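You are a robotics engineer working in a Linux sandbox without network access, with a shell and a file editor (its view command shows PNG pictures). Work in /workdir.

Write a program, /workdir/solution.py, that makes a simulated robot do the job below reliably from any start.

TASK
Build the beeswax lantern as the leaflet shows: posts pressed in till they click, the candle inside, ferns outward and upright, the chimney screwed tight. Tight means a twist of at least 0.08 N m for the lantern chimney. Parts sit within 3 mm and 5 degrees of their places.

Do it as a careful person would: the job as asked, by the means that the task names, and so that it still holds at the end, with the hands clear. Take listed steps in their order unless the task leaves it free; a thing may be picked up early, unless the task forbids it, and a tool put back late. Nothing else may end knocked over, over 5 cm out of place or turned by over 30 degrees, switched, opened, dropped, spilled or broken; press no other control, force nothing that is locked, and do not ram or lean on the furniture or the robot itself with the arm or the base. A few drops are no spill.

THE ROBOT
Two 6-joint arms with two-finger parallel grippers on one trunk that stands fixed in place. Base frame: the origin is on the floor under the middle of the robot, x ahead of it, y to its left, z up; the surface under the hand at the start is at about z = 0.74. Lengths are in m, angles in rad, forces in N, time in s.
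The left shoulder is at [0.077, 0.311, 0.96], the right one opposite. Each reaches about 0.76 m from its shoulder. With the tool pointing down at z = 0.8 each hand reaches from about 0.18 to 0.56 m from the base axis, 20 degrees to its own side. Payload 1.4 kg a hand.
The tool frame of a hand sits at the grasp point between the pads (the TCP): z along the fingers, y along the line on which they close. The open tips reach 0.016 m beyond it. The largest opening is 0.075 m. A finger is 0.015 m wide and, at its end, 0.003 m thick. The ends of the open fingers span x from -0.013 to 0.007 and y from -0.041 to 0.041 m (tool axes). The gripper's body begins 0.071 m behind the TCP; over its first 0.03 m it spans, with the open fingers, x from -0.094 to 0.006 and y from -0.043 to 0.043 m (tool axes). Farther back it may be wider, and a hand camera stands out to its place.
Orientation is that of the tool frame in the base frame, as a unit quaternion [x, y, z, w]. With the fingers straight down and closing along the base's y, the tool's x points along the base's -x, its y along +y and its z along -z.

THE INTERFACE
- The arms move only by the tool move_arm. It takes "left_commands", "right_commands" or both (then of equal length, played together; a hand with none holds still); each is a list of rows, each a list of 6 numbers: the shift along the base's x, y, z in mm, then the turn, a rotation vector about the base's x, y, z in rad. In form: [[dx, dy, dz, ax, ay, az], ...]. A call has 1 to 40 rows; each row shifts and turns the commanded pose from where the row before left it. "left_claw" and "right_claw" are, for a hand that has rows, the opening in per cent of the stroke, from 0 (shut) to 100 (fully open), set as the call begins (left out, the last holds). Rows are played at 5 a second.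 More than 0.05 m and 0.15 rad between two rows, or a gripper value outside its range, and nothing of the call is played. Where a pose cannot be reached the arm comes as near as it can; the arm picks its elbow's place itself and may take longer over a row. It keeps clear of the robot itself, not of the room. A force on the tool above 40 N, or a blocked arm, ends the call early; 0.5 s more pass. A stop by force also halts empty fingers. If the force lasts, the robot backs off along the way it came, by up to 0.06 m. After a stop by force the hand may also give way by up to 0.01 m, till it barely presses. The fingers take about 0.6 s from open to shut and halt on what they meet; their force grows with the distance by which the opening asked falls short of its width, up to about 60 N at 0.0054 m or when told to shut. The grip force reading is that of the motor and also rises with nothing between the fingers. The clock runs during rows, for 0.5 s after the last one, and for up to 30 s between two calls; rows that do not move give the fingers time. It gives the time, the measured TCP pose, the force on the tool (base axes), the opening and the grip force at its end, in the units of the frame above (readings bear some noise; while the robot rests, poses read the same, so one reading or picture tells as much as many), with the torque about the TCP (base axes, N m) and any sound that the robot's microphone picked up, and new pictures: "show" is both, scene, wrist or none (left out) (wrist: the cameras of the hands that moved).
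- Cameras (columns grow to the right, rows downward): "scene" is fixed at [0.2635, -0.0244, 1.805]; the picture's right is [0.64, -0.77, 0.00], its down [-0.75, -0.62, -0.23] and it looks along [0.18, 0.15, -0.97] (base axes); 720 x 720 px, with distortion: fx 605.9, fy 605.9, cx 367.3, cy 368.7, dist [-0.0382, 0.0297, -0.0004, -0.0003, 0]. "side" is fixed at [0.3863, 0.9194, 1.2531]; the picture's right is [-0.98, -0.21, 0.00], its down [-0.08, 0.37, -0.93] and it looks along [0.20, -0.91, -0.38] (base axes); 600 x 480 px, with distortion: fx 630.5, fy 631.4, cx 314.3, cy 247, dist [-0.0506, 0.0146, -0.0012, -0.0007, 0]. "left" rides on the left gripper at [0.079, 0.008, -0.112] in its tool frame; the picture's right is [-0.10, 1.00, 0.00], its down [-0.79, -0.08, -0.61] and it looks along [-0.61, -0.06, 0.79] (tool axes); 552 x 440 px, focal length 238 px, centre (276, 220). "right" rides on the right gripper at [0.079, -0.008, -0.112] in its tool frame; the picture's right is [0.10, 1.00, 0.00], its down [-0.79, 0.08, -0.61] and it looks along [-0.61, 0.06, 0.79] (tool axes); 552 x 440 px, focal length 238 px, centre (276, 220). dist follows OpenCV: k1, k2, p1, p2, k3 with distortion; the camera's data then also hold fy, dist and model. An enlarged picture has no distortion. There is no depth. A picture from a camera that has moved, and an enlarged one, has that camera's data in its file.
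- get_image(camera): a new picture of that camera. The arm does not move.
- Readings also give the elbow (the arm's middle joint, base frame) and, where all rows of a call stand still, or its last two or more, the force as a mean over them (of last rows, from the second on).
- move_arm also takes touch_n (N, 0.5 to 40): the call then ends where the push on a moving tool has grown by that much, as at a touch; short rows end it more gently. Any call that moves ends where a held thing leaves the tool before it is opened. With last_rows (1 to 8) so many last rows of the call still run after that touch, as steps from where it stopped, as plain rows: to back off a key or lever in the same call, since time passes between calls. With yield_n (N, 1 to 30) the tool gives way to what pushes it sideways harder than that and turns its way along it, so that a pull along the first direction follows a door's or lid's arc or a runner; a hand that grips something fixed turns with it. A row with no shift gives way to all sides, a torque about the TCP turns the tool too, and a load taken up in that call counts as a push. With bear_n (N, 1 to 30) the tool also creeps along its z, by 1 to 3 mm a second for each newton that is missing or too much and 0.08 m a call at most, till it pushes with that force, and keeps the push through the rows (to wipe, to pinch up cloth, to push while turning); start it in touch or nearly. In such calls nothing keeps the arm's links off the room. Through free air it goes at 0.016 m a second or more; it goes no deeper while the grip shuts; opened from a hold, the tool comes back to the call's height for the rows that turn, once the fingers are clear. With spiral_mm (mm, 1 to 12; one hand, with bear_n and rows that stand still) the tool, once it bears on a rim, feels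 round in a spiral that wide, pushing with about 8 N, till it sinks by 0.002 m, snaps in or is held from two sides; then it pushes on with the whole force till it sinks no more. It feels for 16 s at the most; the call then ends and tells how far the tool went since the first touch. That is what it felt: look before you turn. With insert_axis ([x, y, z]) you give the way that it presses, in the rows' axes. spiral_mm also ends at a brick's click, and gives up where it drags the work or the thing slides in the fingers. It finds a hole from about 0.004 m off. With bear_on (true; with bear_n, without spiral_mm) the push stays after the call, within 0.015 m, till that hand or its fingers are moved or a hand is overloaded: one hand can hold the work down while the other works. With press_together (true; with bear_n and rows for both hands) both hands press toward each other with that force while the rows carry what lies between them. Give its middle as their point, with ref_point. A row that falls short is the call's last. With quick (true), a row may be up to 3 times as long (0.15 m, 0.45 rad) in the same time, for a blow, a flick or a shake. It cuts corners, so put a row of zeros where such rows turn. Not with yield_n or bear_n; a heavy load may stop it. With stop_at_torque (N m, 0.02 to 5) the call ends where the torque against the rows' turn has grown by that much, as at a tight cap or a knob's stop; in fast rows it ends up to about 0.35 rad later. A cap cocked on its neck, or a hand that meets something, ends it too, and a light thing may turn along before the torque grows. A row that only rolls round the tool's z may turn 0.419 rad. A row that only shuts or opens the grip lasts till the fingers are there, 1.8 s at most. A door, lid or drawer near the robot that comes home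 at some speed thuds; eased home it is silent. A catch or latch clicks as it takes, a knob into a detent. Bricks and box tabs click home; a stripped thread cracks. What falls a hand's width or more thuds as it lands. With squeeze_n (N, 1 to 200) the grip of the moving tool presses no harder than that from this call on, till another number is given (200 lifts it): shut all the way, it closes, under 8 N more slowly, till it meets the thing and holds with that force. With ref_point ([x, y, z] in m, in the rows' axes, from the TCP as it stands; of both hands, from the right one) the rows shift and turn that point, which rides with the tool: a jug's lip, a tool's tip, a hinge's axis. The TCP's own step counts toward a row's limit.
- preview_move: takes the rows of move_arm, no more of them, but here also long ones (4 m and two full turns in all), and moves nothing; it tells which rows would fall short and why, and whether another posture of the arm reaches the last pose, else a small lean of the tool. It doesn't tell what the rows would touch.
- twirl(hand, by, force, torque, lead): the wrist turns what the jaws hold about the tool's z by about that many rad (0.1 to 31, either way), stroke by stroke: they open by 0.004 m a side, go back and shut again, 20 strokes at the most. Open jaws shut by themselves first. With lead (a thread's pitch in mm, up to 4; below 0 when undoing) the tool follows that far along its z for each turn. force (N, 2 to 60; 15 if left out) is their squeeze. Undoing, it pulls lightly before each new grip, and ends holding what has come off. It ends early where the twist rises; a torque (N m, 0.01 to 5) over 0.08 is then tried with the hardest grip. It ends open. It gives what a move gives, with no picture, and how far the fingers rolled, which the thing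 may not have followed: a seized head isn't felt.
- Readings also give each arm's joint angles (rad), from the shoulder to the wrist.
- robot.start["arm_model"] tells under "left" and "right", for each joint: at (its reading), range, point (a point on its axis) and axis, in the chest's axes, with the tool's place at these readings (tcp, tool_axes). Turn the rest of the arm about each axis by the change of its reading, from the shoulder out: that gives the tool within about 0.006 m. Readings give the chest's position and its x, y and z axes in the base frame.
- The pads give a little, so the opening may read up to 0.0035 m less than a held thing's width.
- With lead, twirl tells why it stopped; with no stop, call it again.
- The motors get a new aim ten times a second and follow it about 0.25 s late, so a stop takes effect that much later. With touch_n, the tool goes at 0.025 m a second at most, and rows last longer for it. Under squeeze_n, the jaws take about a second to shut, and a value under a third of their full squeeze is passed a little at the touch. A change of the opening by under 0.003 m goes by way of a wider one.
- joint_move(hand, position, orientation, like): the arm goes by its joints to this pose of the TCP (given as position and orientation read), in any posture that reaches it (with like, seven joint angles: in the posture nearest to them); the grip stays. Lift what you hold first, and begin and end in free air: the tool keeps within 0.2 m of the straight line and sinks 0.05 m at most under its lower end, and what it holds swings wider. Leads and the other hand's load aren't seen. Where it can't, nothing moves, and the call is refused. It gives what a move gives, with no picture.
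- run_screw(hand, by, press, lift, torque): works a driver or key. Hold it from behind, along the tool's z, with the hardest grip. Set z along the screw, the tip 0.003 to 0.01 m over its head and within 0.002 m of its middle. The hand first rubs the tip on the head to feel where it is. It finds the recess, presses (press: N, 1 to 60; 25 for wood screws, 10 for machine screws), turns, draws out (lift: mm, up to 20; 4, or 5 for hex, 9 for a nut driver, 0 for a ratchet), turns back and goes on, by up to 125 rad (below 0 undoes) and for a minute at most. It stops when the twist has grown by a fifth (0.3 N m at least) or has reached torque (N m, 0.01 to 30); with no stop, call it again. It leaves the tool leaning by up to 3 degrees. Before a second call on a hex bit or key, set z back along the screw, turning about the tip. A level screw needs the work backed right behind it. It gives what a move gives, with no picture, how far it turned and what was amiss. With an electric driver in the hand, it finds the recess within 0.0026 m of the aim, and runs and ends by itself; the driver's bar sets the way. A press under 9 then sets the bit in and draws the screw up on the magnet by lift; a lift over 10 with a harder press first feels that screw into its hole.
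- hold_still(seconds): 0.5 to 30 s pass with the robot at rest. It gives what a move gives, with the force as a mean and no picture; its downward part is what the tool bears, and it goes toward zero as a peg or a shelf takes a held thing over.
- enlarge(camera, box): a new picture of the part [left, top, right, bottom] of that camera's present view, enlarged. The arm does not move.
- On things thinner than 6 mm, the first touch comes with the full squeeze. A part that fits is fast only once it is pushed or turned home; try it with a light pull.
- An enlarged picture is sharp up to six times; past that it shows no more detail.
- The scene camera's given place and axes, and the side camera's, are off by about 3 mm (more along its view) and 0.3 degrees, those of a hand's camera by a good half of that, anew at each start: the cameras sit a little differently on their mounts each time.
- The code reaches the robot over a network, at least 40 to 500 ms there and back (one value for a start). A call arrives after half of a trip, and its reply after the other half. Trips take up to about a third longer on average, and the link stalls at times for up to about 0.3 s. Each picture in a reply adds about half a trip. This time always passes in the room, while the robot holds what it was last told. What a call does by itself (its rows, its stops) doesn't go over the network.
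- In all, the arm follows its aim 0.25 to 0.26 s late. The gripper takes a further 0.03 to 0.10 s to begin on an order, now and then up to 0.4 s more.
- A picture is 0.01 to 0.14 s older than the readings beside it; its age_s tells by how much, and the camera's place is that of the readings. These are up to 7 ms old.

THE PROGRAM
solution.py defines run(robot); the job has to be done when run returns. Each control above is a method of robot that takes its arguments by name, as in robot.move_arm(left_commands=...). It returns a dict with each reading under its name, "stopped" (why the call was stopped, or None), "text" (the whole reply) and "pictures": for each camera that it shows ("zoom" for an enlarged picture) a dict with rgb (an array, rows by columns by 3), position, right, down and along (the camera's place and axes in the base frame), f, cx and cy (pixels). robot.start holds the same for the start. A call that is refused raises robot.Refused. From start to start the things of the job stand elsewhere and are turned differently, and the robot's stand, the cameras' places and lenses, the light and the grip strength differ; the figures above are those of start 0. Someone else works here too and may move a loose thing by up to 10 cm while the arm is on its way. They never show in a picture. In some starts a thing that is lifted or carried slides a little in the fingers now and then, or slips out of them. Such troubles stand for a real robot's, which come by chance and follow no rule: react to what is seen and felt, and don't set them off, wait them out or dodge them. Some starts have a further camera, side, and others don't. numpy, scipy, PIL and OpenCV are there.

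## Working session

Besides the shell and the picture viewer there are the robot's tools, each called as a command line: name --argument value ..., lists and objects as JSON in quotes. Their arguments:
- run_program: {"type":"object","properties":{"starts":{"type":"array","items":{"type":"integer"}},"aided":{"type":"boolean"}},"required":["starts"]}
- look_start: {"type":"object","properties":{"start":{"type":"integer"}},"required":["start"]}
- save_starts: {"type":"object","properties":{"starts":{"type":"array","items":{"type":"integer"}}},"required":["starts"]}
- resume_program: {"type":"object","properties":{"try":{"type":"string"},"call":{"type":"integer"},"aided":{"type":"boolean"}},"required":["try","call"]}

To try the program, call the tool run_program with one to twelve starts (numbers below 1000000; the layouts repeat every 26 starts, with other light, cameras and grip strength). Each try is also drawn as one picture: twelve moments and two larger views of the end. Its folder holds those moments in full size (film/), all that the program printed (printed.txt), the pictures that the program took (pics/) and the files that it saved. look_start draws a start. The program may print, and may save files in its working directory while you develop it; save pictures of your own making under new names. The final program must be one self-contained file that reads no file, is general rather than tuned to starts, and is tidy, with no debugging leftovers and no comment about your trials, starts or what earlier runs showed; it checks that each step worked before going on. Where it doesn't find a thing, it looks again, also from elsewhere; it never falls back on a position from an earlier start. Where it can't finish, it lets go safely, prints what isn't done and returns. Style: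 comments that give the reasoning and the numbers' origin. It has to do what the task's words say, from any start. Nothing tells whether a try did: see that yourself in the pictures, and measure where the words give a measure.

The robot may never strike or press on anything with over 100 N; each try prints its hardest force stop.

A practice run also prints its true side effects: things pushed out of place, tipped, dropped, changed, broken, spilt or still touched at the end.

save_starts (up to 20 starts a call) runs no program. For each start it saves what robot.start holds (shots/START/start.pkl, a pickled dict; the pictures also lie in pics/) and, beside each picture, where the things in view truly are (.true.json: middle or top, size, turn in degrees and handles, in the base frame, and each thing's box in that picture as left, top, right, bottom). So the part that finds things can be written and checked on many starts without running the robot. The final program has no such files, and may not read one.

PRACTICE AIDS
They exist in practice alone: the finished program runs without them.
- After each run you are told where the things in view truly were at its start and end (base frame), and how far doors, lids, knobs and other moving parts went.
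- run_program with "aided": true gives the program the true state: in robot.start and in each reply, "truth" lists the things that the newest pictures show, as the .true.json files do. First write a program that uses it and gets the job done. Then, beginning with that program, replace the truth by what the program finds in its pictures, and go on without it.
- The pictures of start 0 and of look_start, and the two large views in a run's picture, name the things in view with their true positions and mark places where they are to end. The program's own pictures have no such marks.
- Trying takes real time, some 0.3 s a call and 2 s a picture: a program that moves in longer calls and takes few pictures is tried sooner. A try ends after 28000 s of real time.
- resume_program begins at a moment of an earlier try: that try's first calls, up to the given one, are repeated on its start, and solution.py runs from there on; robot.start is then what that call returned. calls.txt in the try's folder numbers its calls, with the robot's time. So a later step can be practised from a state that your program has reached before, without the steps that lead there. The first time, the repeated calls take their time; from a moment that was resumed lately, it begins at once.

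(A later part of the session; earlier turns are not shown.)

```bash
cd /workdir; cat src/00_head.py src/10_geometry.py src/20_shapes.py src/25_parts.py
```

```text
"""Builds the beeswax lantern."""
import contextlib
import itertools
import math

import cv2
import numpy as np
from numpy.linalg import norm
from scipy.linalg import block_diag
from scipy.spatial import ConvexHull
from scipy.spatial.transform import Rotation


# ---------------------------------------------------------------------------
# Poses and the arms' kinematics
# ---------------------------------------------------------------------------
TABLE = 0.74
SIDE = {"left": 1.0, "right": -1.0}
OTHER = {"left": "right", "right": "left"}
DEG = np.pi / 180
UPRIGHT = np.array([0.0, 0.0, 1.0])
POINT_DOWN = np.diag([-1.0, 1.0, -1.0])     # the tool's axes with the fingers down

# Link lengths and joint ranges as robot.start["arm_model"] gives them.
UPPER_ARM = 0.264
FOREARM = np.hypot(0.245, 0.06)
FOREARM_BEND = np.arctan2(0.06, 0.245)
WRIST_DROP = 0.074
WRIST_TO_TCP = np.array([0.044, 0.0, 0.1663])
JOINT_LOW = np.array([-2.583, -1.536, 0.035, -1.536, 0.035, -2.059])
JOINT_HIGH = np.array([3.019, 2.059, 3.054, 1.536, 3.107, 2.059])


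def rot_x(a):
    c, s = math.cos(a), math.sin(a)
    return np.array([[1, 0, 0], [0, c, -s], [0, s, c]])


def rot_y(a):
    c, s = math.cos(a), math.sin(a)
    return np.array([[c, 0, s], [0, 1, 0], [-s, 0, c]])


def rot_z(a):
    c, s = math.cos(a), math.sin(a)
    return np.array([[c, -s, 0], [s, c, 0], [0, 0, 1]])


def rotation(vector):
    return cv2.Rodrigues(np.asarray(vector, float))[0]


def rotation_vector(R):
    return Rotation.from_matrix(R).as_rotvec()


def pose(R=None, p=(0, 0, 0)):
    T = np.eye(4)
    if R is not None:
        T[:3, :3] = R
    T[:3, 3] = p
    return T


def shift(x=0.0, y=0.0, z=0.0):
    return pose(None, (x, y, z))


def standing(x, y, yaw, z=TABLE):
    return pose(rot_z(yaw), (x, y, z))


def inverse(T):
    return pose(T[:3, :3].T, -T[:3, :3].T @ T[:3, 3])


def apply(T, points):
    return np.asarray(points) @ T[:3, :3].T + T[:3, 3]


def nudge(step):
    """The pose of a small step: three shifts, then a rotation vector."""
    return pose(rotation(step[3:]), step[:3])


def step_of(T):
    return np.concatenate([T[:3, 3], rotation_vector(T[:3, :3])])


def gap(A, B):
    """Distance and angle between two poses."""
    return norm(A[:3, 3] - B[:3, 3]), norm(rotation_vector(A[:3, :3].T @ B[:3, :3]))


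def between(A, B, part):
    turn = rotation_vector(B[:3, :3] @ A[:3, :3].T)
    return pose(rotation(turn * part) @ A[:3, :3], A[:3, 3] + (B[:3, 3] - A[:3, 3]) * part)


def yaw_of(T):
    return math.atan2(T[1, 0] - T[0, 1], T[0, 0] + T[1, 1])


def lean_of(T):
    return math.acos(min(1.0, max(-1.0, T[2, 2])))


def wrap(angle, period=2 * np.pi):
    return (angle + period / 2) % period - period / 2


def unit(v):
    return v / np.maximum(norm(v, axis=-1, keepdims=True), 1e-12)


def tool_axes(heading, tilt):
    """Fingers tilted from straight down toward `heading`; they close level."""
    return rot_z(heading) @ rot_y(-tilt) @ POINT_DOWN


def shoulder(hand):
    return np.array([0.06, 0.3 * SIDE[hand], 0.96])


def bearing(hand, point):
    d = np.asarray(point)[:2] - shoulder(hand)[:2]
    return math.atan2(d[1], d[0])


def chain(hand, q):
    """The tool's pose, and a point on and the direction of each joint's axis."""
    s = SIDE[hand]
    R1 = rot_z(-s * q[0])
    p2 = shoulder(hand) + R1[:, 0] * 0.02
    R2 = R1 @ rot_y(q[1])
    p3 = p2 + R2[:, 2] * UPPER_ARM
    R3 = R2 @ rot_y(q[2] - np.pi / 2)
    p4 = p3 + R3 @ (0.245, 0, 0.06)
    R4 = R3 @ rot_y(q[3] - np.pi / 2)
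    p5 = p4 - R4[:, 2] * WRIST_DROP
    R5 = R4 @ rot_x(s * (q[4] - np.pi / 2))
    R = R5 @ rot_z(s * q[5]) @ POINT_DOWN
    points = np.array([shoulder(hand), p2, p3, p4, p5, p5])
    axes = np.array([-s * UPRIGHT, R1[:, 1], R1[:, 1], R1[:, 1], s * R4[:, 0], s * R5[:, 2]])
    return pose(R, p5 + R @ WRIST_TO_TCP), points, axes


def forward(hand, q):
    return chain(hand, q)[0]


def jacobian(hand, q):
    """The TCP's shift and turn (base axes) for each joint's turn."""
    T, points, axes = chain(hand, q)
    return np.vstack([np.cross(axes, T[:3, 3] - points).T, axes.T])


def solve_joints(hand, T, least_bend=0.0):
    """Joint angles (elbow up) for a tool pose, or for the nearest within reach, and the reach to spare in m."""
    s, R = SIDE[hand], T[:3, :3]
    w = T[:3, 3] - R @ WRIST_TO_TCP - shoulder(hand)
    swing = math.atan2(w[1], w[0])
    M = rot_z(-swing) @ R @ POINT_DOWN
    pitch = math.atan2(M[0, 2], M[2, 2])
    sway = -math.asin(min(1.0, max(-1.0, M[1, 2])))
    roll = math.atan2(M[1, 0], M[1, 1])
    r = math.hypot(w[0], w[1]) - 0.02 + WRIST_DROP * math.sin(pitch)
    z = w[2] + WRIST_DROP * math.cos(pitch)
    d = math.hypot(r, z)
    bend = math.acos(min(math.cos(least_bend), max(-1.0, (d * d - UPPER_ARM ** 2 - FOREARM ** 2) / (2 * UPPER_ARM * FOREARM))))
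    q2 = math.atan2(r, z) - math.atan2(FOREARM * math.sin(bend), UPPER_ARM + FOREARM * math.cos(bend))
    q3 = bend + FOREARM_BEND
    q = np.array([-s * swing, q2, q3, pitch - q2 - q3 + np.pi, s * sway + np.pi / 2, s * roll])
    return q, UPPER_ARM + FOREARM - d


def within_range(hand, q):
    """The nearest joint angles inside the ranges, with the elbow not quite straight."""
    if q[2] < FOREARM_BEND + 0.1:
        q = solve_joints(hand, forward(hand, q), least_bend=0.1)[0]
    return np.clip(q, JOINT_LOW + 0.01, JOINT_HIGH - 0.01)


def ease_of(q, spare):
    """How far joint angles lie inside the arm's range, in rad; below 0 is out of reach.

    0.1 m of spare reach counts as 1 rad.
    """
    return min((q - JOINT_LOW).min(), (JOINT_HIGH - q).min(), spare * 10)


# ---------------------------------------------------------------------------
# Shapes: convex solids that hide things, and the edges that a picture shows
# ---------------------------------------------------------------------------
class Solid:
    """A convex body, as its corners and the planes round it."""

    def __init__(self, corners, planes=None):
        self.corners = np.asarray(corners, float)
        if planes is None:
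            planes = np.unique(ConvexHull(self.corners).equations.round(6), axis=0)
        self.planes = planes
        self.middle = self.corners.mean(0)
        self.radius = norm(self.corners - self.middle, axis=1).max()

    def moved(self, T):
        normals = self.planes[:, :3] @ T[:3, :3].T
        return Solid(apply(T, self.corners), np.c_[normals, self.planes[:, 3] - normals @ T[:3, 3]])

    def hides(self, eye, points, grow):
        """Whether the way from the eye to each point leads through the solid."""
        rays = points - eye
        length = norm(rays, axis=1)
        to_middle = self.middle - eye
        along = rays @ to_middle / length
        reach = self.radius + max(grow, 0) * 2
        near = (to_middle @ to_middle - along ** 2 < reach ** 2) & (along - reach < length)
        hidden = np.zeros(len(points), bool)
        if near.any():
            rate = rays[near] @ self.planes[:, :3].T
            rate[rate == 0] = 1e-12
            t = -(self.planes[:, :3] @ eye + self.planes[:, 3] - grow) / rate
            enter = np.where(rate < 0, t, 0).max(1)
            leave = np.where(rate > 0, t, 1).min(1)
            hidden[near] = enter < np.minimum(leave, 1)
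        return hidden


def block(x, y, z):
    return Solid(list(itertools.product(x, y, z)))


def ring_points(radius, z, count, centre=(0, 0)):
    a = np.arange(count) * 2 * np.pi / count
    return np.c_[centre[0] + radius * np.cos(a), centre[1] + radius * np.sin(a), np.full(count, z)]


def drum(r0, z0, r1, z1):
    return Solid(np.vstack([ring_points(r0, z0, 24), ring_points(r1, z1, 24)]))


class Shape:
    """Edges as points with their direction, round flanks, solids, and bounds to keep clear of."""

    def __init__(self):
        self.points = np.zeros((0, 3))
        self.tangents = np.zeros((0, 3))
        self.weights = np.zeros(0)
        self.flanks = []
        self.solids = []
        self.bounds = []

    def bound(self, x, y, z, T=np.eye(4)):
        ends = np.array([x, y, z], float)
        self.bounds.append((T @ shift(*ends.mean(1)), abs(ends[:, 1] - ends[:, 0]) / 2))
        return self

    def skin(self, spacing=0.012):
        """Points spread over the surfaces of the bounds."""
        points = []
        for T, half in self.bounds:
            grid = np.array(list(itertools.product(*[np.linspace(-h, h, math.ceil(2 * h / spacing) + 1) for h in half])))
            points.append(apply(T, grid[(abs(grid) >= half - 1e-9).any(1)]))
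        return np.vstack(points)

    def _add(self, points, tangents, weight):
        self.points = np.vstack([self.points, points])
        self.tangents = np.vstack([self.tangents, np.broadcast_to(tangents, points.shape)])
        self.weights = np.append(self.weights, np.broadcast_to(weight, len(points)))

    def line(self, a, b, spacing, weight=1.0):
        a, b = np.asarray(a, float), np.asarray(b, float)
        count = max(1, round(norm(b - a) / spacing))
        self._add(a + np.outer((np.arange(count) + 0.5) / count, b - a), unit(b - a), weight)

    def rectangle(self, x, y, z, spacing, weight=1.0):
        corners = [(x[0], y[0], z), (x[1], y[0], z), (x[1], y[1], z), (x[0], y[1], z)]
        for k in range(4):
            self.line(corners[k - 1], corners[k], spacing, weight)

    def circle(self, radius, z, count, centre=(0, 0), weight=1.0):
        spokes = ring_points(1, 0, count)
        self._add(ring_points(radius, z, count, centre), np.cross(UPRIGHT, spokes), weight)

    def box(self, x, y, z, spacing, foot=1.0):
        """A block with its edges; `foot` weighs those that a shadow may blur."""
        self.solids.append(block(x, y, z))
        self.rectangle(x, y, z[1], spacing)
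        if foot:
            self.rectangle(x, y, z[0], spacing, foot)
        for cx, cy in itertools.product(x, y):
            self.line((cx, cy, z[0]), (cx, cy, z[1]), spacing)

    def flank(self, radius, z0, z1, count):
        """An upright cylinder's two outlines, which depend on the viewpoint."""
        self.flanks.append((np.eye(4), radius, z0 + (np.arange(count) + 0.5) / count * (z1 - z0)))

    def include(self, other, T):
        self._add(apply(T, other.points), other.tangents @ T[:3, :3].T, other.weights)
        self.flanks += [(T @ F, radius, heights) for F, radius, heights in other.flanks]
        self.solids += [solid.moved(T) for solid in other.solids]
        self.bounds += [(T @ B, half) for B, half in other.bounds]
        return self

    def edges_from(self, eye):
        """Points, directions and weights of the edges, seen from `eye` (own axes)."""
        points, tangents, weights = [self.points], [self.tangents], [self.weights]
        for F, radius, heights in self.flanks:
            e = apply(inverse(F), eye)
            spread = math.acos(min(1.0, radius / max(math.hypot(e[0], e[1]), 1e-9)))
            for a in math.atan2(e[1], e[0]) + np.array([-spread, spread]):
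                line = np.c_[np.full((len(heights), 2), (radius * math.cos(a), radius * math.sin(a))), heights]
                points.append(apply(F, line))
                tangents.append(np.tile(F[:3, 2], (len(heights), 1)))
                weights.append(np.ones(len(heights)))
        return np.vstack(points), np.vstack(tangents), np.concatenate(weights)


# The parts' sizes in m, measured in enlarged pictures. Each part's origin is
# the middle of its underside, with z up.
CORNERS = [(1, 1), (-1, 1), (-1, -1), (1, -1)]
BASE_HALF, BASE_HEIGHT = 0.07, 0.026
SOCKET_AT = 0.052                   # sockets, pins and the roof's holes, from the middle
SOCKET_MOUTH, WELL_MOUTH, WELL_DEPTH = 0.0075, 0.0235, 0.006
POST_HALF, GROOVE_HALF, GROOVE_DEPTH = 0.0088, 0.0029, 0.005
TENON_HALF, TENON = 0.0058, 0.012
POST_TOP, PIN_TOP, PIN_RADIUS = 0.122, 0.132, 0.003
POST_MIDDLE = (TENON + POST_TOP) / 2
PANE_HALF, PANE_THICK, PANE_HEIGHT = 0.047, 0.0045, 0.108
ROOF_HALF, ROOF_THICK, RING_TOP = 0.066, 0.010, 0.013
RING_INNER, RING_OUTER = 0.0205, 0.027
CANDLE_RADIUS, CANDLE_HEIGHT = 0.022, 0.05
CHIMNEY_RADIUS, CHIMNEY_HEIGHT = 0.026, 0.044


def span(middle, half):
    return middle - half, middle + half


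def base_shape():
    shape = Shape()
    shape.box(span(0, BASE_HALF), span(0, BASE_HALF), (0, BASE_HEIGHT), 0.005, foot=0.5)
    for sx, sy in CORNERS:
        x, y = sx * SOCKET_AT, sy * SOCKET_AT
        shape.rectangle(span(x, SOCKET_MOUTH), span(y, SOCKET_MOUTH), BASE_HEIGHT, 0.004)
    shape.circle(WELL_MOUTH, BASE_HEIGHT, 28, weight=0.5)
    return shape.bound(span(0, BASE_HALF), span(0, BASE_HALF), (0, BASE_HEIGHT))


def post_shape():
    shape = Shape()
    for sx, sy in CORNERS:
        shape.box(sorted((sx * GROOVE_HALF, sx * POST_HALF)), sorted((sy * GROOVE_HALF, sy * POST_HALF)),
                  (TENON, POST_TOP), 0.008)
    core = span(0, POST_HALF - GROOVE_DEPTH)
    shape.solids.append(block(core, core, (TENON, POST_TOP)))
    shape.box(span(0, TENON_HALF), span(0, TENON_HALF), (0, TENON), 0.004)
    shape.flank(PIN_RADIUS, POST_TOP, PIN_TOP - 0.003, 3)
    shape.bound(span(0, PIN_RADIUS), span(0, PIN_RADIUS), (POST_TOP, PIN_TOP))
    return shape.bound(span(0, POST_HALF), span(0, POST_HALF), (0, POST_TOP))


def pane_shape():
    shape = Shape()
    shape.box(span(0, PANE_HALF), span(0, PANE_THICK / 2), (0, PANE_HEIGHT), 0.005)
    return shape.bound(span(0, PANE_HALF), span(0, PANE_THICK / 2), (0, PANE_HEIGHT))


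def roof_shape():
    shape = Shape()
    shape.box(span(0, ROOF_HALF), span(0, ROOF_HALF), (0, ROOF_THICK), 0.005, foot=0.7)
    shape.circle(RING_OUTER, RING_TOP, 32)
    shape.circle(RING_INNER, ROOF_THICK + 0.001, 24, weight=0.5)
    for sx, sy in CORNERS:
        shape.circle(0.0033, ROOF_THICK, 8, (sx * SOCKET_AT, sy * SOCKET_AT))
    return shape.bound(span(0, ROOF_HALF), span(0, ROOF_HALF), (0, RING_TOP))


def candle_shape():
    shape = Shape()
    shape.solids.append(drum(CANDLE_RADIUS, 0, CANDLE_RADIUS, CANDLE_HEIGHT))
    shape.circle(CANDLE_RADIUS, 0, 32)
    shape.circle(CANDLE_RADIUS, CANDLE_HEIGHT, 32)
    shape.circle(0.0195, CANDLE_HEIGHT, 32, weight=0.5)
    shape.flank(CANDLE_RADIUS, 0, CANDLE_HEIGHT, 12)
    return shape.bound(span(0, CANDLE_RADIUS), span(0, CANDLE_RADIUS), (0, CANDLE_HEIGHT))


def chimney_shape():
    shape = Shape()
    shape.solids += [drum(RING_INNER, 0, RING_INNER, 0.007), drum(CHIMNEY_RADIUS, 0.007, CHIMNEY_RADIUS, 0.023),
                     drum(0.025, 0.035, 0.001, CHIMNEY_HEIGHT)]
    shape.circle(CHIMNEY_RADIUS, 0.007, 32)
    shape.circle(CHIMNEY_RADIUS, 0.023, 32)
    shape.circle(0.025, 0.035, 32)
    shape.flank(CHIMNEY_RADIUS, 0.007, 0.023, 8)
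    shape.circle(RING_INNER, 0, 24)
    shape.flank(RING_INNER, 0, 0.007, 3)
    return shape.bound(span(0, CHIMNEY_RADIUS), span(0, CHIMNEY_RADIUS), (0, CHIMNEY_HEIGHT))


def post_holder_shape():
    shape = Shape()
    shape.box(span(0, 0.095), span(0, 0.026), (0, 0.02), 0.006, foot=0.5)
    return shape.bound(span(0, 0.095), span(0, 0.026), (0, 0.02))


def pane_holder_shape():
    shape = Shape()
    shape.box(span(0, 0.04), span(0, 0.08), (0, 0.026), 0.006, foot=0.5)
    return shape.bound(span(0, 0.04), span(0, 0.08), (0, 0.026))


def rest_shape():
    shape = Shape()
    for x in (-0.035, 0.035):
        shape.box(span(x, 0.006), span(0, 0.05), (0, 0.012), 0.006, foot=0)
    shape.box(span(0, 0.029), span(0, 0.006), (0, 0.012), 0.006, foot=0)
    return shape.bound(span(0, 0.041), span(0, 0.05), (0, 0.012))


def leaflet_shape():
    """A board that leans back by 36 degrees from its lower edge; its bounds have 0.01 m to spare."""
    shape, lean = Shape(), pose(rot_y(36 * DEG))
    extent = (-0.01, 0.04), span(0, 0.225), (0, 0.34)
    shape.solids.append(block((0, 0.002), span(0, 0.21), (0, 0.33)).moved(lean))
    return shape.bound(*extent, lean).bound((0.05, 0.2), span(0, 0.22), (0, 0.1))


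def trunk_shape():
    """The robot's slab, the arms' pedestals and the pole, as the scene camera shows them."""
    shape = Shape()
    for extent in [((-0.15, 0.168), span(0, 0.425), (0.84, 0.89)), (span(-0.04, 0.04), span(0, 0.04), (0.89, 1.8)),
                   (span(0.06, 0.045), span(0.3, 0.045), (0.89, 1.0)), (span(0.06, 0.045), span(-0.3, 0.045), (0.89, 1.0))]:
        shape.bound(*extent)
        shape.solids.append(block(*extent))
    # The table may end 0.55 m to either side, with a wall close behind its edge.
    return shape.bound((-0.2, 1.2), (0.6, 0.8), (0, 2)).bound((-0.2, 1.2), (-0.8, -0.6), (0, 2))


SHAPES = {"base": base_shape(), "post": post_shape(), "pane": pane_shape(), "roof": roof_shape(),
          "candle": candle_shape(), "chimney": chimney_shape(), "post holder": post_holder_shape(),
          "pane holder": pane_holder_shape(), "roof rest": rest_shape(), "leaflet": leaflet_shape(),
          "trunk": trunk_shape()}


# A finger is a plate that widens toward the tool's -x and thickens outward
# from its tip to the gripper's body: z, its two edges in x, and its thickness,
# as an enlarged picture of the hand shows them.
FINGER_LEVELS = np.array([(-0.072, -0.092, 0.008, 0.025), (-0.062, -0.092, 0.008, 0.025),
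                          (-0.040, -0.052, 0.007, 0.016), (-0.012, -0.030, 0.005, 0.007),
                          (0.016, -0.009, 0.003, 0.003)])
FINGER_TIP = 0.016
FULL_OPENING = 0.075


def finger_solids(side):
    slices = [[(x, side * y, z) for x in (x0, x1) for y in (0, thick)] for z, x0, x1, thick in FINGER_LEVELS]
    return [Solid(a + b) for a, b in zip(slices, slices[1:])]


def finger_skin():
    points = []
    for z in np.linspace(-0.066, FINGER_TIP, 11):
        x0, x1, thick = (np.interp(z, FINGER_LEVELS[:, 0], column) for column in FINGER_LEVELS.T[1:])
        points += [(x, y, z) for x in np.linspace(x0, x1, math.ceil((x1 - x0) / 0.012) + 1) for y in (0, thick)]
    return np.array(points)


def palm_shape():
    """The gripper's body, the wrist behind it and the camera on its rod."""
    shape = Shape()
    for x, y, z in [((-0.094, 0.008), (-0.044, 0.044), (-0.098, -0.071)),
                    ((-0.092, -0.014), (-0.031, 0.031), (-0.2, -0.098)),
                    ((-0.014, 0.07), (-0.01, 0.01), (-0.14, -0.12))]:
        shape.bound(x, y, z)
    shape.solids = [block(*(B[:3, 3, None] + np.outer(half, (-1, 1)))) for B, half in shape.bounds[:2]]
    return shape.bound(span(0, 0.013), span(0, 0.021), (-0.024, 0.002), pose(rot_y(-38 * DEG), (0.079, 0, -0.112)))


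FINGERS = {side: finger_solids(side) for side in (1, -1)}
FINGER_SKIN = finger_skin()
PALM = palm_shape()
PALM_SKIN = PALM.skin(0.016)


def gripper_shape(opening):
    shape = Shape().include(PALM, np.eye(4))
    shape.solids += [s.moved(shift(y=side * opening / 2)) for side in FINGERS for s in FINGERS[side]]
    shape.bound((-0.094, 0.008), span(0, opening / 2 + 0.025), (-0.071, -0.03))
    return shape.bound((-0.045, 0.008), span(0, opening / 2 + 0.012), (-0.03, FINGER_TIP))


def gripper_skin(opening):
    finger = FINGER_SKIN + (0, opening / 2, 0)
    return np.vstack([PALM_SKIN, finger, finger * (1, -1, 1)])
```

```bash
cd /workdir; cat src/30_vision.py src/35_survey.py
```

```text
# ---------------------------------------------------------------------------
# Measuring: shapes are fitted to the edges in pictures
# ---------------------------------------------------------------------------
class Frame:
    """A pose in its parent's axes, or in the base frame if it has none."""

    def __init__(self, T, parent=None):
        self.T, self.parent = T.copy(), parent

    def world(self):
        return self.T if self.parent is None else self.parent.world() @ self.T

    def lineage(self):
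        return [self] + (self.parent.lineage() if self.parent else [])

    def attach(self, parent):
        """From now on it rides with `parent`."""
        self.T = self.world() if parent is None else inverse(parent.world()) @ self.world()
        self.parent = parent


class Body(Frame):
    """A frame with a shape. `margin` widens it where it hides other things."""
    margin = 0.0005
    doubt = None        # the spread of its pose, till it has been seen from close by
    slot = seat = None  # the place in a holder that it was taken from, and the one that it is to go to

    def __init__(self, kind, T, parent=None, shape=None):
        super().__init__(T, parent)
        self.kind, self.shape = kind, shape or SHAPES[kind]


BORDER = 121     # px round a picture's edge maps, so that a search may slide past them


class View:
    """A picture and the frame of the camera that took it."""

    def __init__(self, picture, frame):
        self.frame = frame
        self.f, self.cx, self.cy = picture["f"], picture["cx"], picture["cy"]
        image = picture["rgb"]
        if "dist" in picture:
            K = np.array([[self.f, 0, self.cx], [0, picture["fy"], self.cy], [0, 0, 1]])
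            ideal = np.array([[self.f, 0, self.cx], [0, self.f, self.cy], [0, 0, 1]])
            image = cv2.undistort(image, K, np.asarray(picture["dist"], float), None, ideal)
        self.image = cv2.GaussianBlur(image.astype(np.float32), (0, 0), 0.7)
        self.height, self.width = image.shape[:2]
        self.maps = {}

    def project(self, points):
        """Pixels and depths of points in the base frame."""
        local = apply(inverse(self.frame.world()), points)
        depth = np.maximum(local[..., 2], 1e-3)
        return local[..., :2] / depth[..., None] * self.f + (self.cx, self.cy), depth

    def on_level(self, pixels, z):
        """Where the rays through these pixels meet the height z."""
        C = self.frame.world()
        pixels = np.asarray(pixels, float)
        rays = np.concatenate([(pixels - (self.cx, self.cy)) / self.f, np.ones_like(pixels[..., :1])], -1)
        rays = rays @ C[:3, :3].T
        return C[:3, 3] + rays * ((z - C[2, 3]) / rays[..., 2:])

    def inside(self, pixels, margin=3):
        return ((pixels >= margin) & (pixels < (self.width - margin, self.height - margin))).all(-1)

    def edge_maps(self, scale):
        """For eight directions, how clear a colour step across each one the reduced picture has."""
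        if scale not in self.maps:
            image = cv2.resize(self.image, None, fx=scale, fy=scale, interpolation=cv2.INTER_AREA)
            gx = cv2.Sobel(image, cv2.CV_32F, 1, 0, scale=1 / 8)
            gy = cv2.Sobel(image, cv2.CV_32F, 0, 1, scale=1 / 8)
            xx, yy, xy = (gx * gx).sum(2), (gy * gy).sum(2), (gx * gy).sum(2)
            total = xx + yy + 1e-6
            contrast = np.sqrt(total) / (image.mean(2) + 25)
            shares = [(math.cos(a) ** 2 * xx + math.sin(a) ** 2 * yy + math.sin(2 * a) * xy) / total
                      for a in np.arange(8) * np.pi / 8]
            maps = np.float32([contrast / (contrast + 0.15) * share ** 4 for share in shares])
            self.maps = {scale: np.pad(maps, ((0, 0), (BORDER, BORDER), (BORDER, BORDER)), constant_values=maps.mean() * 2)}
        return self.maps[scale]

    def colours(self, pixels):
        """The colours at a two-dimensional array of places (pixel middles lie at .5)."""
        pixels = (pixels - 0.5).astype(np.float32)
        return cv2.remap(self.image, pixels, None, cv2.INTER_LINEAR, borderMode=cv2.BORDER_REPLICATE)


def camera_pose(picture):
    axes = np.column_stack([picture["right"], picture["down"], picture["along"]])
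    u, _, vt = np.linalg.svd(axes)
    return pose(u @ vt, picture["position"])


def zoom(robot, camera, pixels, size, least):
    """An enlarged picture that holds the pixels and is at least `least` px wide."""
    size = np.array(size, float)
    low, high = np.clip(pixels.min(0), 0, size), np.clip(pixels.max(0), 0, size)
    half = size / 2 * min(1.0, max(((high - low + 12) / size).max(), least / size[0]))
    middle = np.clip((low + high) / 2, half, size - half)
    box = np.concatenate([middle - half, middle + half]).round().astype(int).tolist()
    return robot.enlarge(camera=camera, box=box)["pictures"]["zoom"]


def unhidden(eye, points, bodies, owner=None):
    """Which points (base frame) no body hides from the eye."""
    seen = np.ones(len(points), bool)
    for body in bodies:
        back = inverse(body.world())
        local_eye, local = apply(back, eye), apply(back, points)
        # A body's own edges lie on its surface, so it is taken a little smaller.
        grow = -0.0002 if body is owner else body.margin
        for solid in body.shape.solids:
            seen &= ~solid.hides(local_eye, local, grow)
    return seen


class Edges:
    """The edge points of one body that one view should show."""

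    def __init__(self, view, body, screens):
        self.view, self.body = view, body
        T, eye = body.world(), view.frame.world()[:3, 3]
        points, tangents, weights = body.shape.edges_from(apply(inverse(T), eye))
        world = apply(T, points)
        pixels, depth = view.project(world)
        # An edge that runs nearly along the line of sight has no direction in the picture.
        across = norm(np.cross(tangents @ T[:3, :3].T, unit(world - eye)), axis=1)
        keep = view.inside(pixels) & (depth > 0.02) & (across > 0.25)
        keep[keep] = unhidden(eye, world[keep], screens, body)
        self.points, self.tangents, self.weights = points[keep], tangents[keep], weights[keep]
        self.found = self.pixels = self.normals = np.zeros((0, 2))
        self.strength = np.zeros(0)

    def place(self):
        T = self.body.world()
        self.world = apply(T, self.points)
        self.pixels, self.depth = self.view.project(self.world)
        ahead = self.view.project(apply(T, self.points + self.tangents * 1e-4))[0]
        along = unit(ahead - self.pixels)
        self.normals = np.c_[-along[:, 1], along[:, 0]]

    def search(self, reach):
        """Finds for each point the clearest colour step within `reach` (m) across it."""
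        self.place()
        window = np.clip(reach * self.view.f / self.depth, 1.2, 30)
        half = int(window.max() * 2) + 4
        offsets = np.arange(-half, half + 1) * 0.5
        along = np.c_[self.normals[:, 1], -self.normals[:, 0]]
        line = self.pixels[:, None] + self.normals[:, None] * offsets[None, :, None]
        profile = sum(self.view.colours(line + along[:, None] * s) for s in (-2, -1, 0, 1, 2)) / 5
        step = norm(profile[:, 2:] - profile[:, :-2], axis=2)
        # A step counts relative to the brightness round it, so that dark parts keep their edges.
        contrast = (step / (profile[:, 1:-1].mean(2) + 25))[:, 1:-1]
        offsets = offsets[2:-2]
        left, middle, right = step[:, :-2], step[:, 1:-1], step[:, 2:]
        peak = (middle >= left) & (middle > right) & (abs(offsets) <= window[:, None])
        clear = contrast / (contrast + 0.12)
        merit = np.where(peak, clear * np.exp(-0.5 * (offsets / window[:, None] * 1.3) ** 2), 0)
        best, rows = merit.argmax(1), np.arange(len(merit))
        a, b, c = left[rows, best], middle[rows, best], right[rows, best]
        offset = offsets[best] + 0.25 * np.clip((a - c) / np.minimum(a - 2 * b + c, -1e-6), -1, 1)
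        self.found = self.pixels + self.normals * offset[:, None]
        self.strength = np.where(merit[rows, best] > 0, np.clip(contrast[rows, best] / 0.1 - 0.25, 0, 1), 0)
        self.window = window

    def misses(self):
        return ((self.found - self.pixels) * self.normals).sum(1)

    def close(self):
        return abs(self.misses()) < np.maximum(0.8, 0.0004 * self.view.f / self.depth)

    def slopes(self, frames):
        """How each point moves across its edge as each free frame is nudged."""
        C = self.view.frame.world()
        flat = (self.pixels - (self.view.cx, self.view.cy)) / self.view.f
        push = np.c_[self.normals, -(self.normals * flat).sum(1)] * (self.view.f / self.depth)[:, None]
        push = push @ C[:3, :3].T
        J = np.zeros((len(push), 6 * len(frames)))
        for k, frame in enumerate(frames):
            sign = (frame in self.body.lineage()) - (frame in self.view.frame.lineage())
            if sign:
                T = frame.world()
                own = push @ T[:3, :3]
                J[:, 6 * k:6 * k + 6] = sign * np.c_[own, np.cross(apply(inverse(T), self.world), own)]
        return J


def direction_bins(normals):
    return np.round(np.arctan2(normals[:, 1], normals[:, 0]) / (np.pi / 8)).astype(int) % 8


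class Fit:
    """Moves frames till the bodies' edges lie on those in the views.

    `free` tells for each frame that may move how sure its present pose is:
    the standard deviations of three shifts and three turns in its own axes,
    or their covariance. `screens` are further bodies that may hide edges.
    """

    def __init__(self, views, bodies, screens, free):
        self.views, self.bodies = list(views), list(bodies)
        self.screens = self.bodies + [s for s in screens if s not in self.bodies]
        self.frames = list(free)
        self.spreads = [np.diag(np.square(s)) if np.ndim(s) == 1 else s for s in free.values()]
        self.expected = [f.T for f in self.frames]
        self.prior = block_diag(*[np.linalg.inv(s) for s in self.spreads])
        self.information = self.prior
        self.sets = []

    def visible(self, views, bodies):
        sets = [Edges(view, body, self.screens) for view in views for body in bodies]
        return [edges for edges in sets if len(edges.points)]

    def refine(self, reaches=(0.004, 0.0025, 0.0015, 0.001, 0.0007)):
        """Gauss-Newton steps, with the edges sought within an ever shorter reach (m)."""
        for stage, reach in enumerate(reaches):
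            if stage % 2 == 0:
                self.sets = self.visible(self.views, self.bodies)
            for edges in self.sets:
                edges.search(reach)
            for _ in range(3):
                H, g = self.prior, -self.prior @ np.concatenate([self.change(f) for f in self.frames])
                for edges in self.sets:
                    edges.place()
                    miss = edges.misses()
                    # Cauchy weights drop the points that caught a foreign edge.
                    weight = edges.weights * edges.strength / (1 + (miss / (0.35 * edges.window)) ** 2)
                    # Errors along one edge go together, so a point counts as if 1 px off.
                    weight = weight / np.maximum(1.0, 0.3 * edges.window) ** 2
                    J = edges.slopes(self.frames)
                    H = H + J.T @ (J * weight[:, None])
                    g = g + J.T @ (miss * weight)
                self.information = H
                for frame, step in zip(self.frames, np.linalg.solve(H, g).reshape(-1, 6)):
                    frame.T = frame.T @ nudge(step)
        for edges in self.sets:
            edges.place()
        return self

    def change(self, frame):
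        return step_of(inverse(self.expected[self.frames.index(frame)]) @ frame.T)

    def doubt(self, frame):
        k = 6 * self.frames.index(frame)
        return np.linalg.inv(self.information)[k:k + 6, k:k + 6]

    def undo(self):
        for frame, T in zip(self.frames, self.expected):
            frame.T = T

    def support(self, bodies=None, level=False):
        """The share of the expected edge points (or of those on level edges) that were found, and their number."""
        hits = total = 0.0
        for edges in self.sets:
            if edges.body in (bodies or self.bodies):
                weights = edges.weights * (1 - level * abs(edges.tangents[:, 2]))
                hits += (weights * edges.strength * edges.close()).sum()
                total += weights.sum()
        return hits / max(total, 1e-9), total

    def seek(self, frame, bodies, tries, grain):
        """Likely poses of a frame that is too far off for `refine`, best first.

        Poses are drawn from the frame's spread. Each one's edges are slid across
        the first view, reduced to `grain` m a pixel, to where they match best.
        """
        view, start, spread = self.views[0], frame.T, self.spreads[self.frames.index(frame)]
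        sets = self.visible([view], bodies)
        if not sets:
            return [start]
        for edges in sets:
            edges.place()
        scale = min(1.0, math.ceil(np.median(np.concatenate([e.depth for e in sets])) / view.f / grain * 20) / 20)
        root, prior = np.linalg.cholesky(spread), np.linalg.inv(spread)
        sway = np.concatenate([norm(e.slopes([frame]) @ root, axis=1) for e in sets])
        reach = int(np.clip(2.5 * np.percentile(sway, 80) * scale, 3, BORDER // 2))
        windows = np.lib.stride_tricks.sliding_window_view(view.edge_maps(scale), (2 * reach + 1,) * 2, axis=(1, 2))
        weights = np.concatenate([e.weights for e in sets]).astype(np.float32)
        home = np.vstack([e.pixels for e in sets]).mean(0)
        chance = np.random.default_rng(0)
        chosen = chance.permutation(len(weights))[:400]
        found = []
        for attempt in range(tries):
            drawn = root @ chance.normal(size=6) * (attempt > 0)
            frame.T = start @ nudge(drawn)
            for edges in sets:
                edges.place()
            pixels, normals = np.vstack([e.pixels for e in sets]), np.vstack([e.normals for e in sets])
            recentre = home - pixels.mean(0)
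            corner = np.floor((pixels[chosen] + recentre) * scale).astype(int) + BORDER - reach
            corner = np.clip(corner, 0, np.array(windows.shape[2:0:-1]) - 1)
            score = np.tensordot(weights[chosen], windows[direction_bins(normals[chosen]), corner[:, 1], corner[:, 0]], 1)
            row, column = np.unravel_index(score.argmax(), score.shape)
            slide = recentre + (np.array([column, row]) - reach) / scale
            # The pose that the spread makes likeliest among those that slide the edges so.
            J = np.vstack([e.slopes([frame]) for e in sets]) * scale * 0.3
            change = np.linalg.solve(J.T @ J + prior, J.T @ (normals @ slide) * scale * 0.3 - prior @ drawn)
            found.append((score.max(), (pixels.mean(0) + slide) * scale, frame.T @ nudge(change)))
        frame.T = start
        found.sort(key=lambda item: -item[0])
        best = []
        for item in found:
            if len(best) < 3 and item[0] >= 0.8 * found[0][0] and all(norm(item[1] - b[1]) > 2.5 for b in best):
                best.append(item)
        return [item[2] for item in best]

    def locate(self, frame, tries=30, grain=0.001):
        """Seeks a frame, refines from its present pose and from each likely one, and keeps the best outcome."""
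        before = [f.T for f in self.frames]
        moving = [b for b in self.bodies if (frame in b.lineage()) != (frame in self.views[0].frame.lineage())]
        outcomes = []
        for guess in [frame.T] * (tries > 1) + self.seek(frame, moving, tries, grain):
            for f, T in zip(self.frames, before):
                f.T = T
            frame.T = guess
            share, count = self.refine().support(moving)
            outcomes.append((share * count, self.sets, self.information, [f.T for f in self.frames]))
        _, self.sets, self.information, poses = max(outcomes, key=lambda outcome: outcome[0])
        for f, T in zip(self.frames, poses):
            f.T = T
        for edges in self.sets:
            edges.place()
        return self


# ---------------------------------------------------------------------------
# Finding things on the table
# ---------------------------------------------------------------------------
# A colour's tint is its log red/green, log blue/green and log green, less those
# of the table top; that takes out the light's strength and the camera's cast.
WOOD, SLATE, WALNUT = (0, 0, 0), (-0.41, 0.43, -0.53), (-0.08, 0.19, -0.67)
PINE, WAX, BRASS = (-0.19, 0.10, 0.07), (-0.13, -0.28, 0.14), (-0.08, -0.47, 0)
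PINK, PAPER = (0.06, 0.45, 0.02), (-0.31, 0.35, 0.55)
TINT_SPREAD = (0.07, 0.09, 0.45)

# What gives a thing away: its tints, and the height and radius of their patch.
CUES = {"base": ([SLATE], BASE_HEIGHT, 0.07), "roof": ([WALNUT], 0.012, 0.065),
        "candle": ([PINK], CANDLE_HEIGHT, 0.018), "chimney": ([BRASS], 0.035, 0.024),
        "pane holder": ([WAX, PINE], 0.05, 0.075), "post holder": ([PINE, WALNUT], 0.025, 0.075),
        "roof rest": ([PINE], 0.012, 0.05)}
PITCH = {"post holder": (0.048, 0, 0), "pane holder": (0, 0.04, 0)}     # from slot to slot
SYMMETRY = {"base": 4, "post": 4, "pane": 1, "roof": 4, "candle": 36, "chimney": 36,
            "pane holder": 2, "post holder": 2, "roof rest": 2}
FALLEN = (0.004, 0.005, 0.005, 0.06, 0.06, 0.01)        # the spread of a lying post's pose; one end may rest on something


def surveyed(thing):
    """The spread of a pose found from afar. The roof may lie tilted on its rest."""
    return (0.004, 0.004, 0.005, 0.06, 0.06, 0.04) if thing.kind == "roof" else (0.004, 0.004, 0.0002, 0.002, 0.002, 0.04)


def settled(thing):
    """A thing's pose once it has come to rest upright below where it is; the roof may lie on its 12 mm rest."""
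    T = thing.world()
    return standing(*T[:2, 3], yaw_of(T), TABLE + 0.006 * (thing.kind == "roof"))


def tints(colours):
    red, green, blue = np.moveaxis(np.log(colours + 8), -1, 0)
    return np.stack([red - green, blue - green, green], -1)


class Chart:
    """A view redrawn from straight above, on a grid over the table."""
    GRID = 0.004
    PLACES = np.stack(np.meshgrid(np.arange(0.16, 1.04, GRID), np.arange(-0.66, 0.66, GRID), indexing="ij"), -1)

    def __init__(self, view):
        self.view = view
        level, shown = self.level(0)
        # The table top fills most of the space ahead of the robot.
        ahead = shown & (abs(self.PLACES - (0.5, 0)) < (0.2, 0.5)).all(-1)
        self.table = np.median(level[ahead], 0) if ahead.any() else np.zeros(3)

    def level(self, height):
        pixels, depth = self.view.project(np.dstack([self.PLACES, np.full(self.PLACES.shape[:2], TABLE + height)]))
        return tints(self.view.colours(np.clip(pixels, -9, 9999))), self.view.inside(pixels) & (depth > 0.02)

    def likeness(self, tint, height):
        level, shown = self.level(height)
        return np.float32(np.exp(-0.5 * (((level - self.table - tint) / TINT_SPREAD) ** 2).sum(-1)) * shown)

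    def offsets(self, reach):
        steps = np.arange(-round(reach / self.GRID), round(reach / self.GRID) + 1) * self.GRID
        return np.stack(np.meshgrid(steps, steps, indexing="ij"), -1)

    @staticmethod
    def mean_over(values, region):
        return cv2.filter2D(values, -1, np.float32(region / region.sum()), borderType=cv2.BORDER_CONSTANT)

    def patches(self, colours, height, taken):
        """The likeness to any of the tints, leaving out what the bodies in `taken` cover."""
        likeness = np.max([self.likeness(tint, height) for tint in colours], 0)
        cells = np.nonzero(likeness > 0.05)
        pixels = self.view.project(np.c_[self.PLACES[cells], np.full(len(cells[0]), TABLE + height)])[0]
        likeness[cells] *= unhidden(self.view.frame.world()[:3, 3], self.view.on_level(pixels, TABLE), taken)
        return likeness

    def spots(self, colours, height, radius, taken):
        """The likeliest places of a round patch."""
        likeness, distance = self.patches(colours, height, taken), norm(self.offsets(radius * 1.6), axis=-1)
        score = self.mean_over(likeness, distance < radius) - self.mean_over(likeness, abs(distance / radius - 1.4) < 0.2)
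        found = []
        while len(found) < 4 and score.max() > max([0.04] + [0.4 * s for s, _ in found]):
            found.append((score.max(), self.PLACES[np.unravel_index(score.argmax(), score.shape)]))
            score[norm(self.PLACES - found[-1][1], axis=-1) < radius] = 0
        return [place for _, place in found]

    def leaflet(self):
        """The pose of the leaflet's lower edge: paper behind it, table top before it and at its ends."""
        paper, wood = self.likeness(PAPER, 0), self.likeness(WOOD, 0)
        best = (0.7, None)
        for yaw in np.arange(-45, 46, 2.5) * DEG:
            back, along = np.moveaxis(self.offsets(0.25) @ rot_z(yaw)[:2, :2], -1, 0)
            sheet, ends = abs(along) < 0.21, abs(abs(along) - 0.225) < 0.015
            score = (self.mean_over(paper - wood, sheet & (abs(back - 0.025) < 0.025))
                     + self.mean_over(wood - paper, sheet & (abs(back + 0.012) < 0.012))
                     + self.mean_over(wood - paper, ends & (abs(back - 0.015) < 0.015)) / 2)
            if score.max() > best[0]:
                best = (score.max(), standing(*self.PLACES[np.unravel_index(score.argmax(), score.shape)], yaw))
        return best[1]

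    def front_edge(self):
        """The least x from which the table top is seen to go on."""
        middle = abs(self.PLACES[0, :, 1]) < 0.4
        wooden = (self.likeness(WOOD, 0)[:, middle] > 0.4).mean(1) > 0.35
        return self.PLACES[np.convolve(wooden, np.ones(4), "valid").argmax(), 0, 0]

    def match(self, thing, family, others, T, spread, tries):
        """How well the view shows a thing near a pose, and at which."""
        thing.T = T
        share, count = Fit([self.view], family, others, {thing: spread}).locate(thing, tries, 0.002).support()
        return share * min(1, count / 40), thing.T

    def find_fallen(self, post, others):
        """Lays a post along the dark bar, on the table or on the base, that it matches best; returns how well it does."""
        base, = [thing for thing in others if thing.kind == "base"]
        dark = self.patches([WALNUT], 2 * POST_HALF, [thing for thing in others if thing is not base])
        bars = []
        for yaw in np.arange(0, 180, 6) * DEG:
            along, across = abs(np.moveaxis(self.offsets(0.06) @ rot_z(yaw)[:2, :2], -1, 0))
            bar, beside = (along < 0.055) & (across < POST_HALF), (along < 0.055) & (abs(across - 0.018) < 0.005)
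            score = self.mean_over(dark, bar) - self.mean_over(dark, beside)
            bars.append((score.max(), *self.PLACES[np.unravel_index(score.argmax(), score.shape)], yaw))
        options = []
        for _, x, y, yaw in sorted(bars, reverse=True)[:6]:
            on_base = abs(apply(inverse(base.T), (x, y, 0))[:2]).max() < BASE_HALF
            T = standing(x, y, yaw, TABLE + POST_HALF + BASE_HEIGHT * on_base) @ pose(rot_y(np.pi / 2)) @ shift(z=-POST_MIDDLE)
            options.append(self.match(post, [post], others, T, FALLEN, 12))
        score, post.T = max(options, key=lambda option: option[0])
        return score

    def find(self, thing, family, others):
        """Puts a thing, with what rides on it, where the view shows it best; returns how well it does."""
        before, options = thing.T, [(0.0, thing.T)]
        period = 2 * np.pi / (SYMMETRY[thing.kind] if len(family) in (1, 5) else 1)
        for member in family:
            if member.kind in CUES:
                colours, height, radius = CUES[member.kind]
                spread = (radius / 5, radius / 5, 0.0002, 0.002, 0.002, 0.06)
                for place in self.spots(colours, height + member.world()[2, 3] - TABLE, radius, others):
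                    # Of turns that look alike, the one nearest to the last known is taken.
                    for turn in wrap(np.arange(0, period - 0.01, 10 * DEG), period):
                        T = standing(*place, yaw_of(before) + turn, before[2, 3])
                        options.append(self.match(thing, family, others, T, spread, 1))
                    if max(score for score, _ in options) > 0.7:
                        break
        score, thing.T = max(options, key=lambda option: option[0])
        if score:
            # A holder matches nearly as well some slots farther on.
            slots = {tuple(np.multiply(PITCH.get(thing.kind, (0, 0, 0)), k)) for k in range(-3, 4)}
            poses = [thing.T @ shift(*slot) for slot in slots]
            options = [self.match(thing, family, others, T, surveyed(thing), 12) for T in poses]
            score, thing.T = max(options, key=lambda option: option[0])
        return score
```

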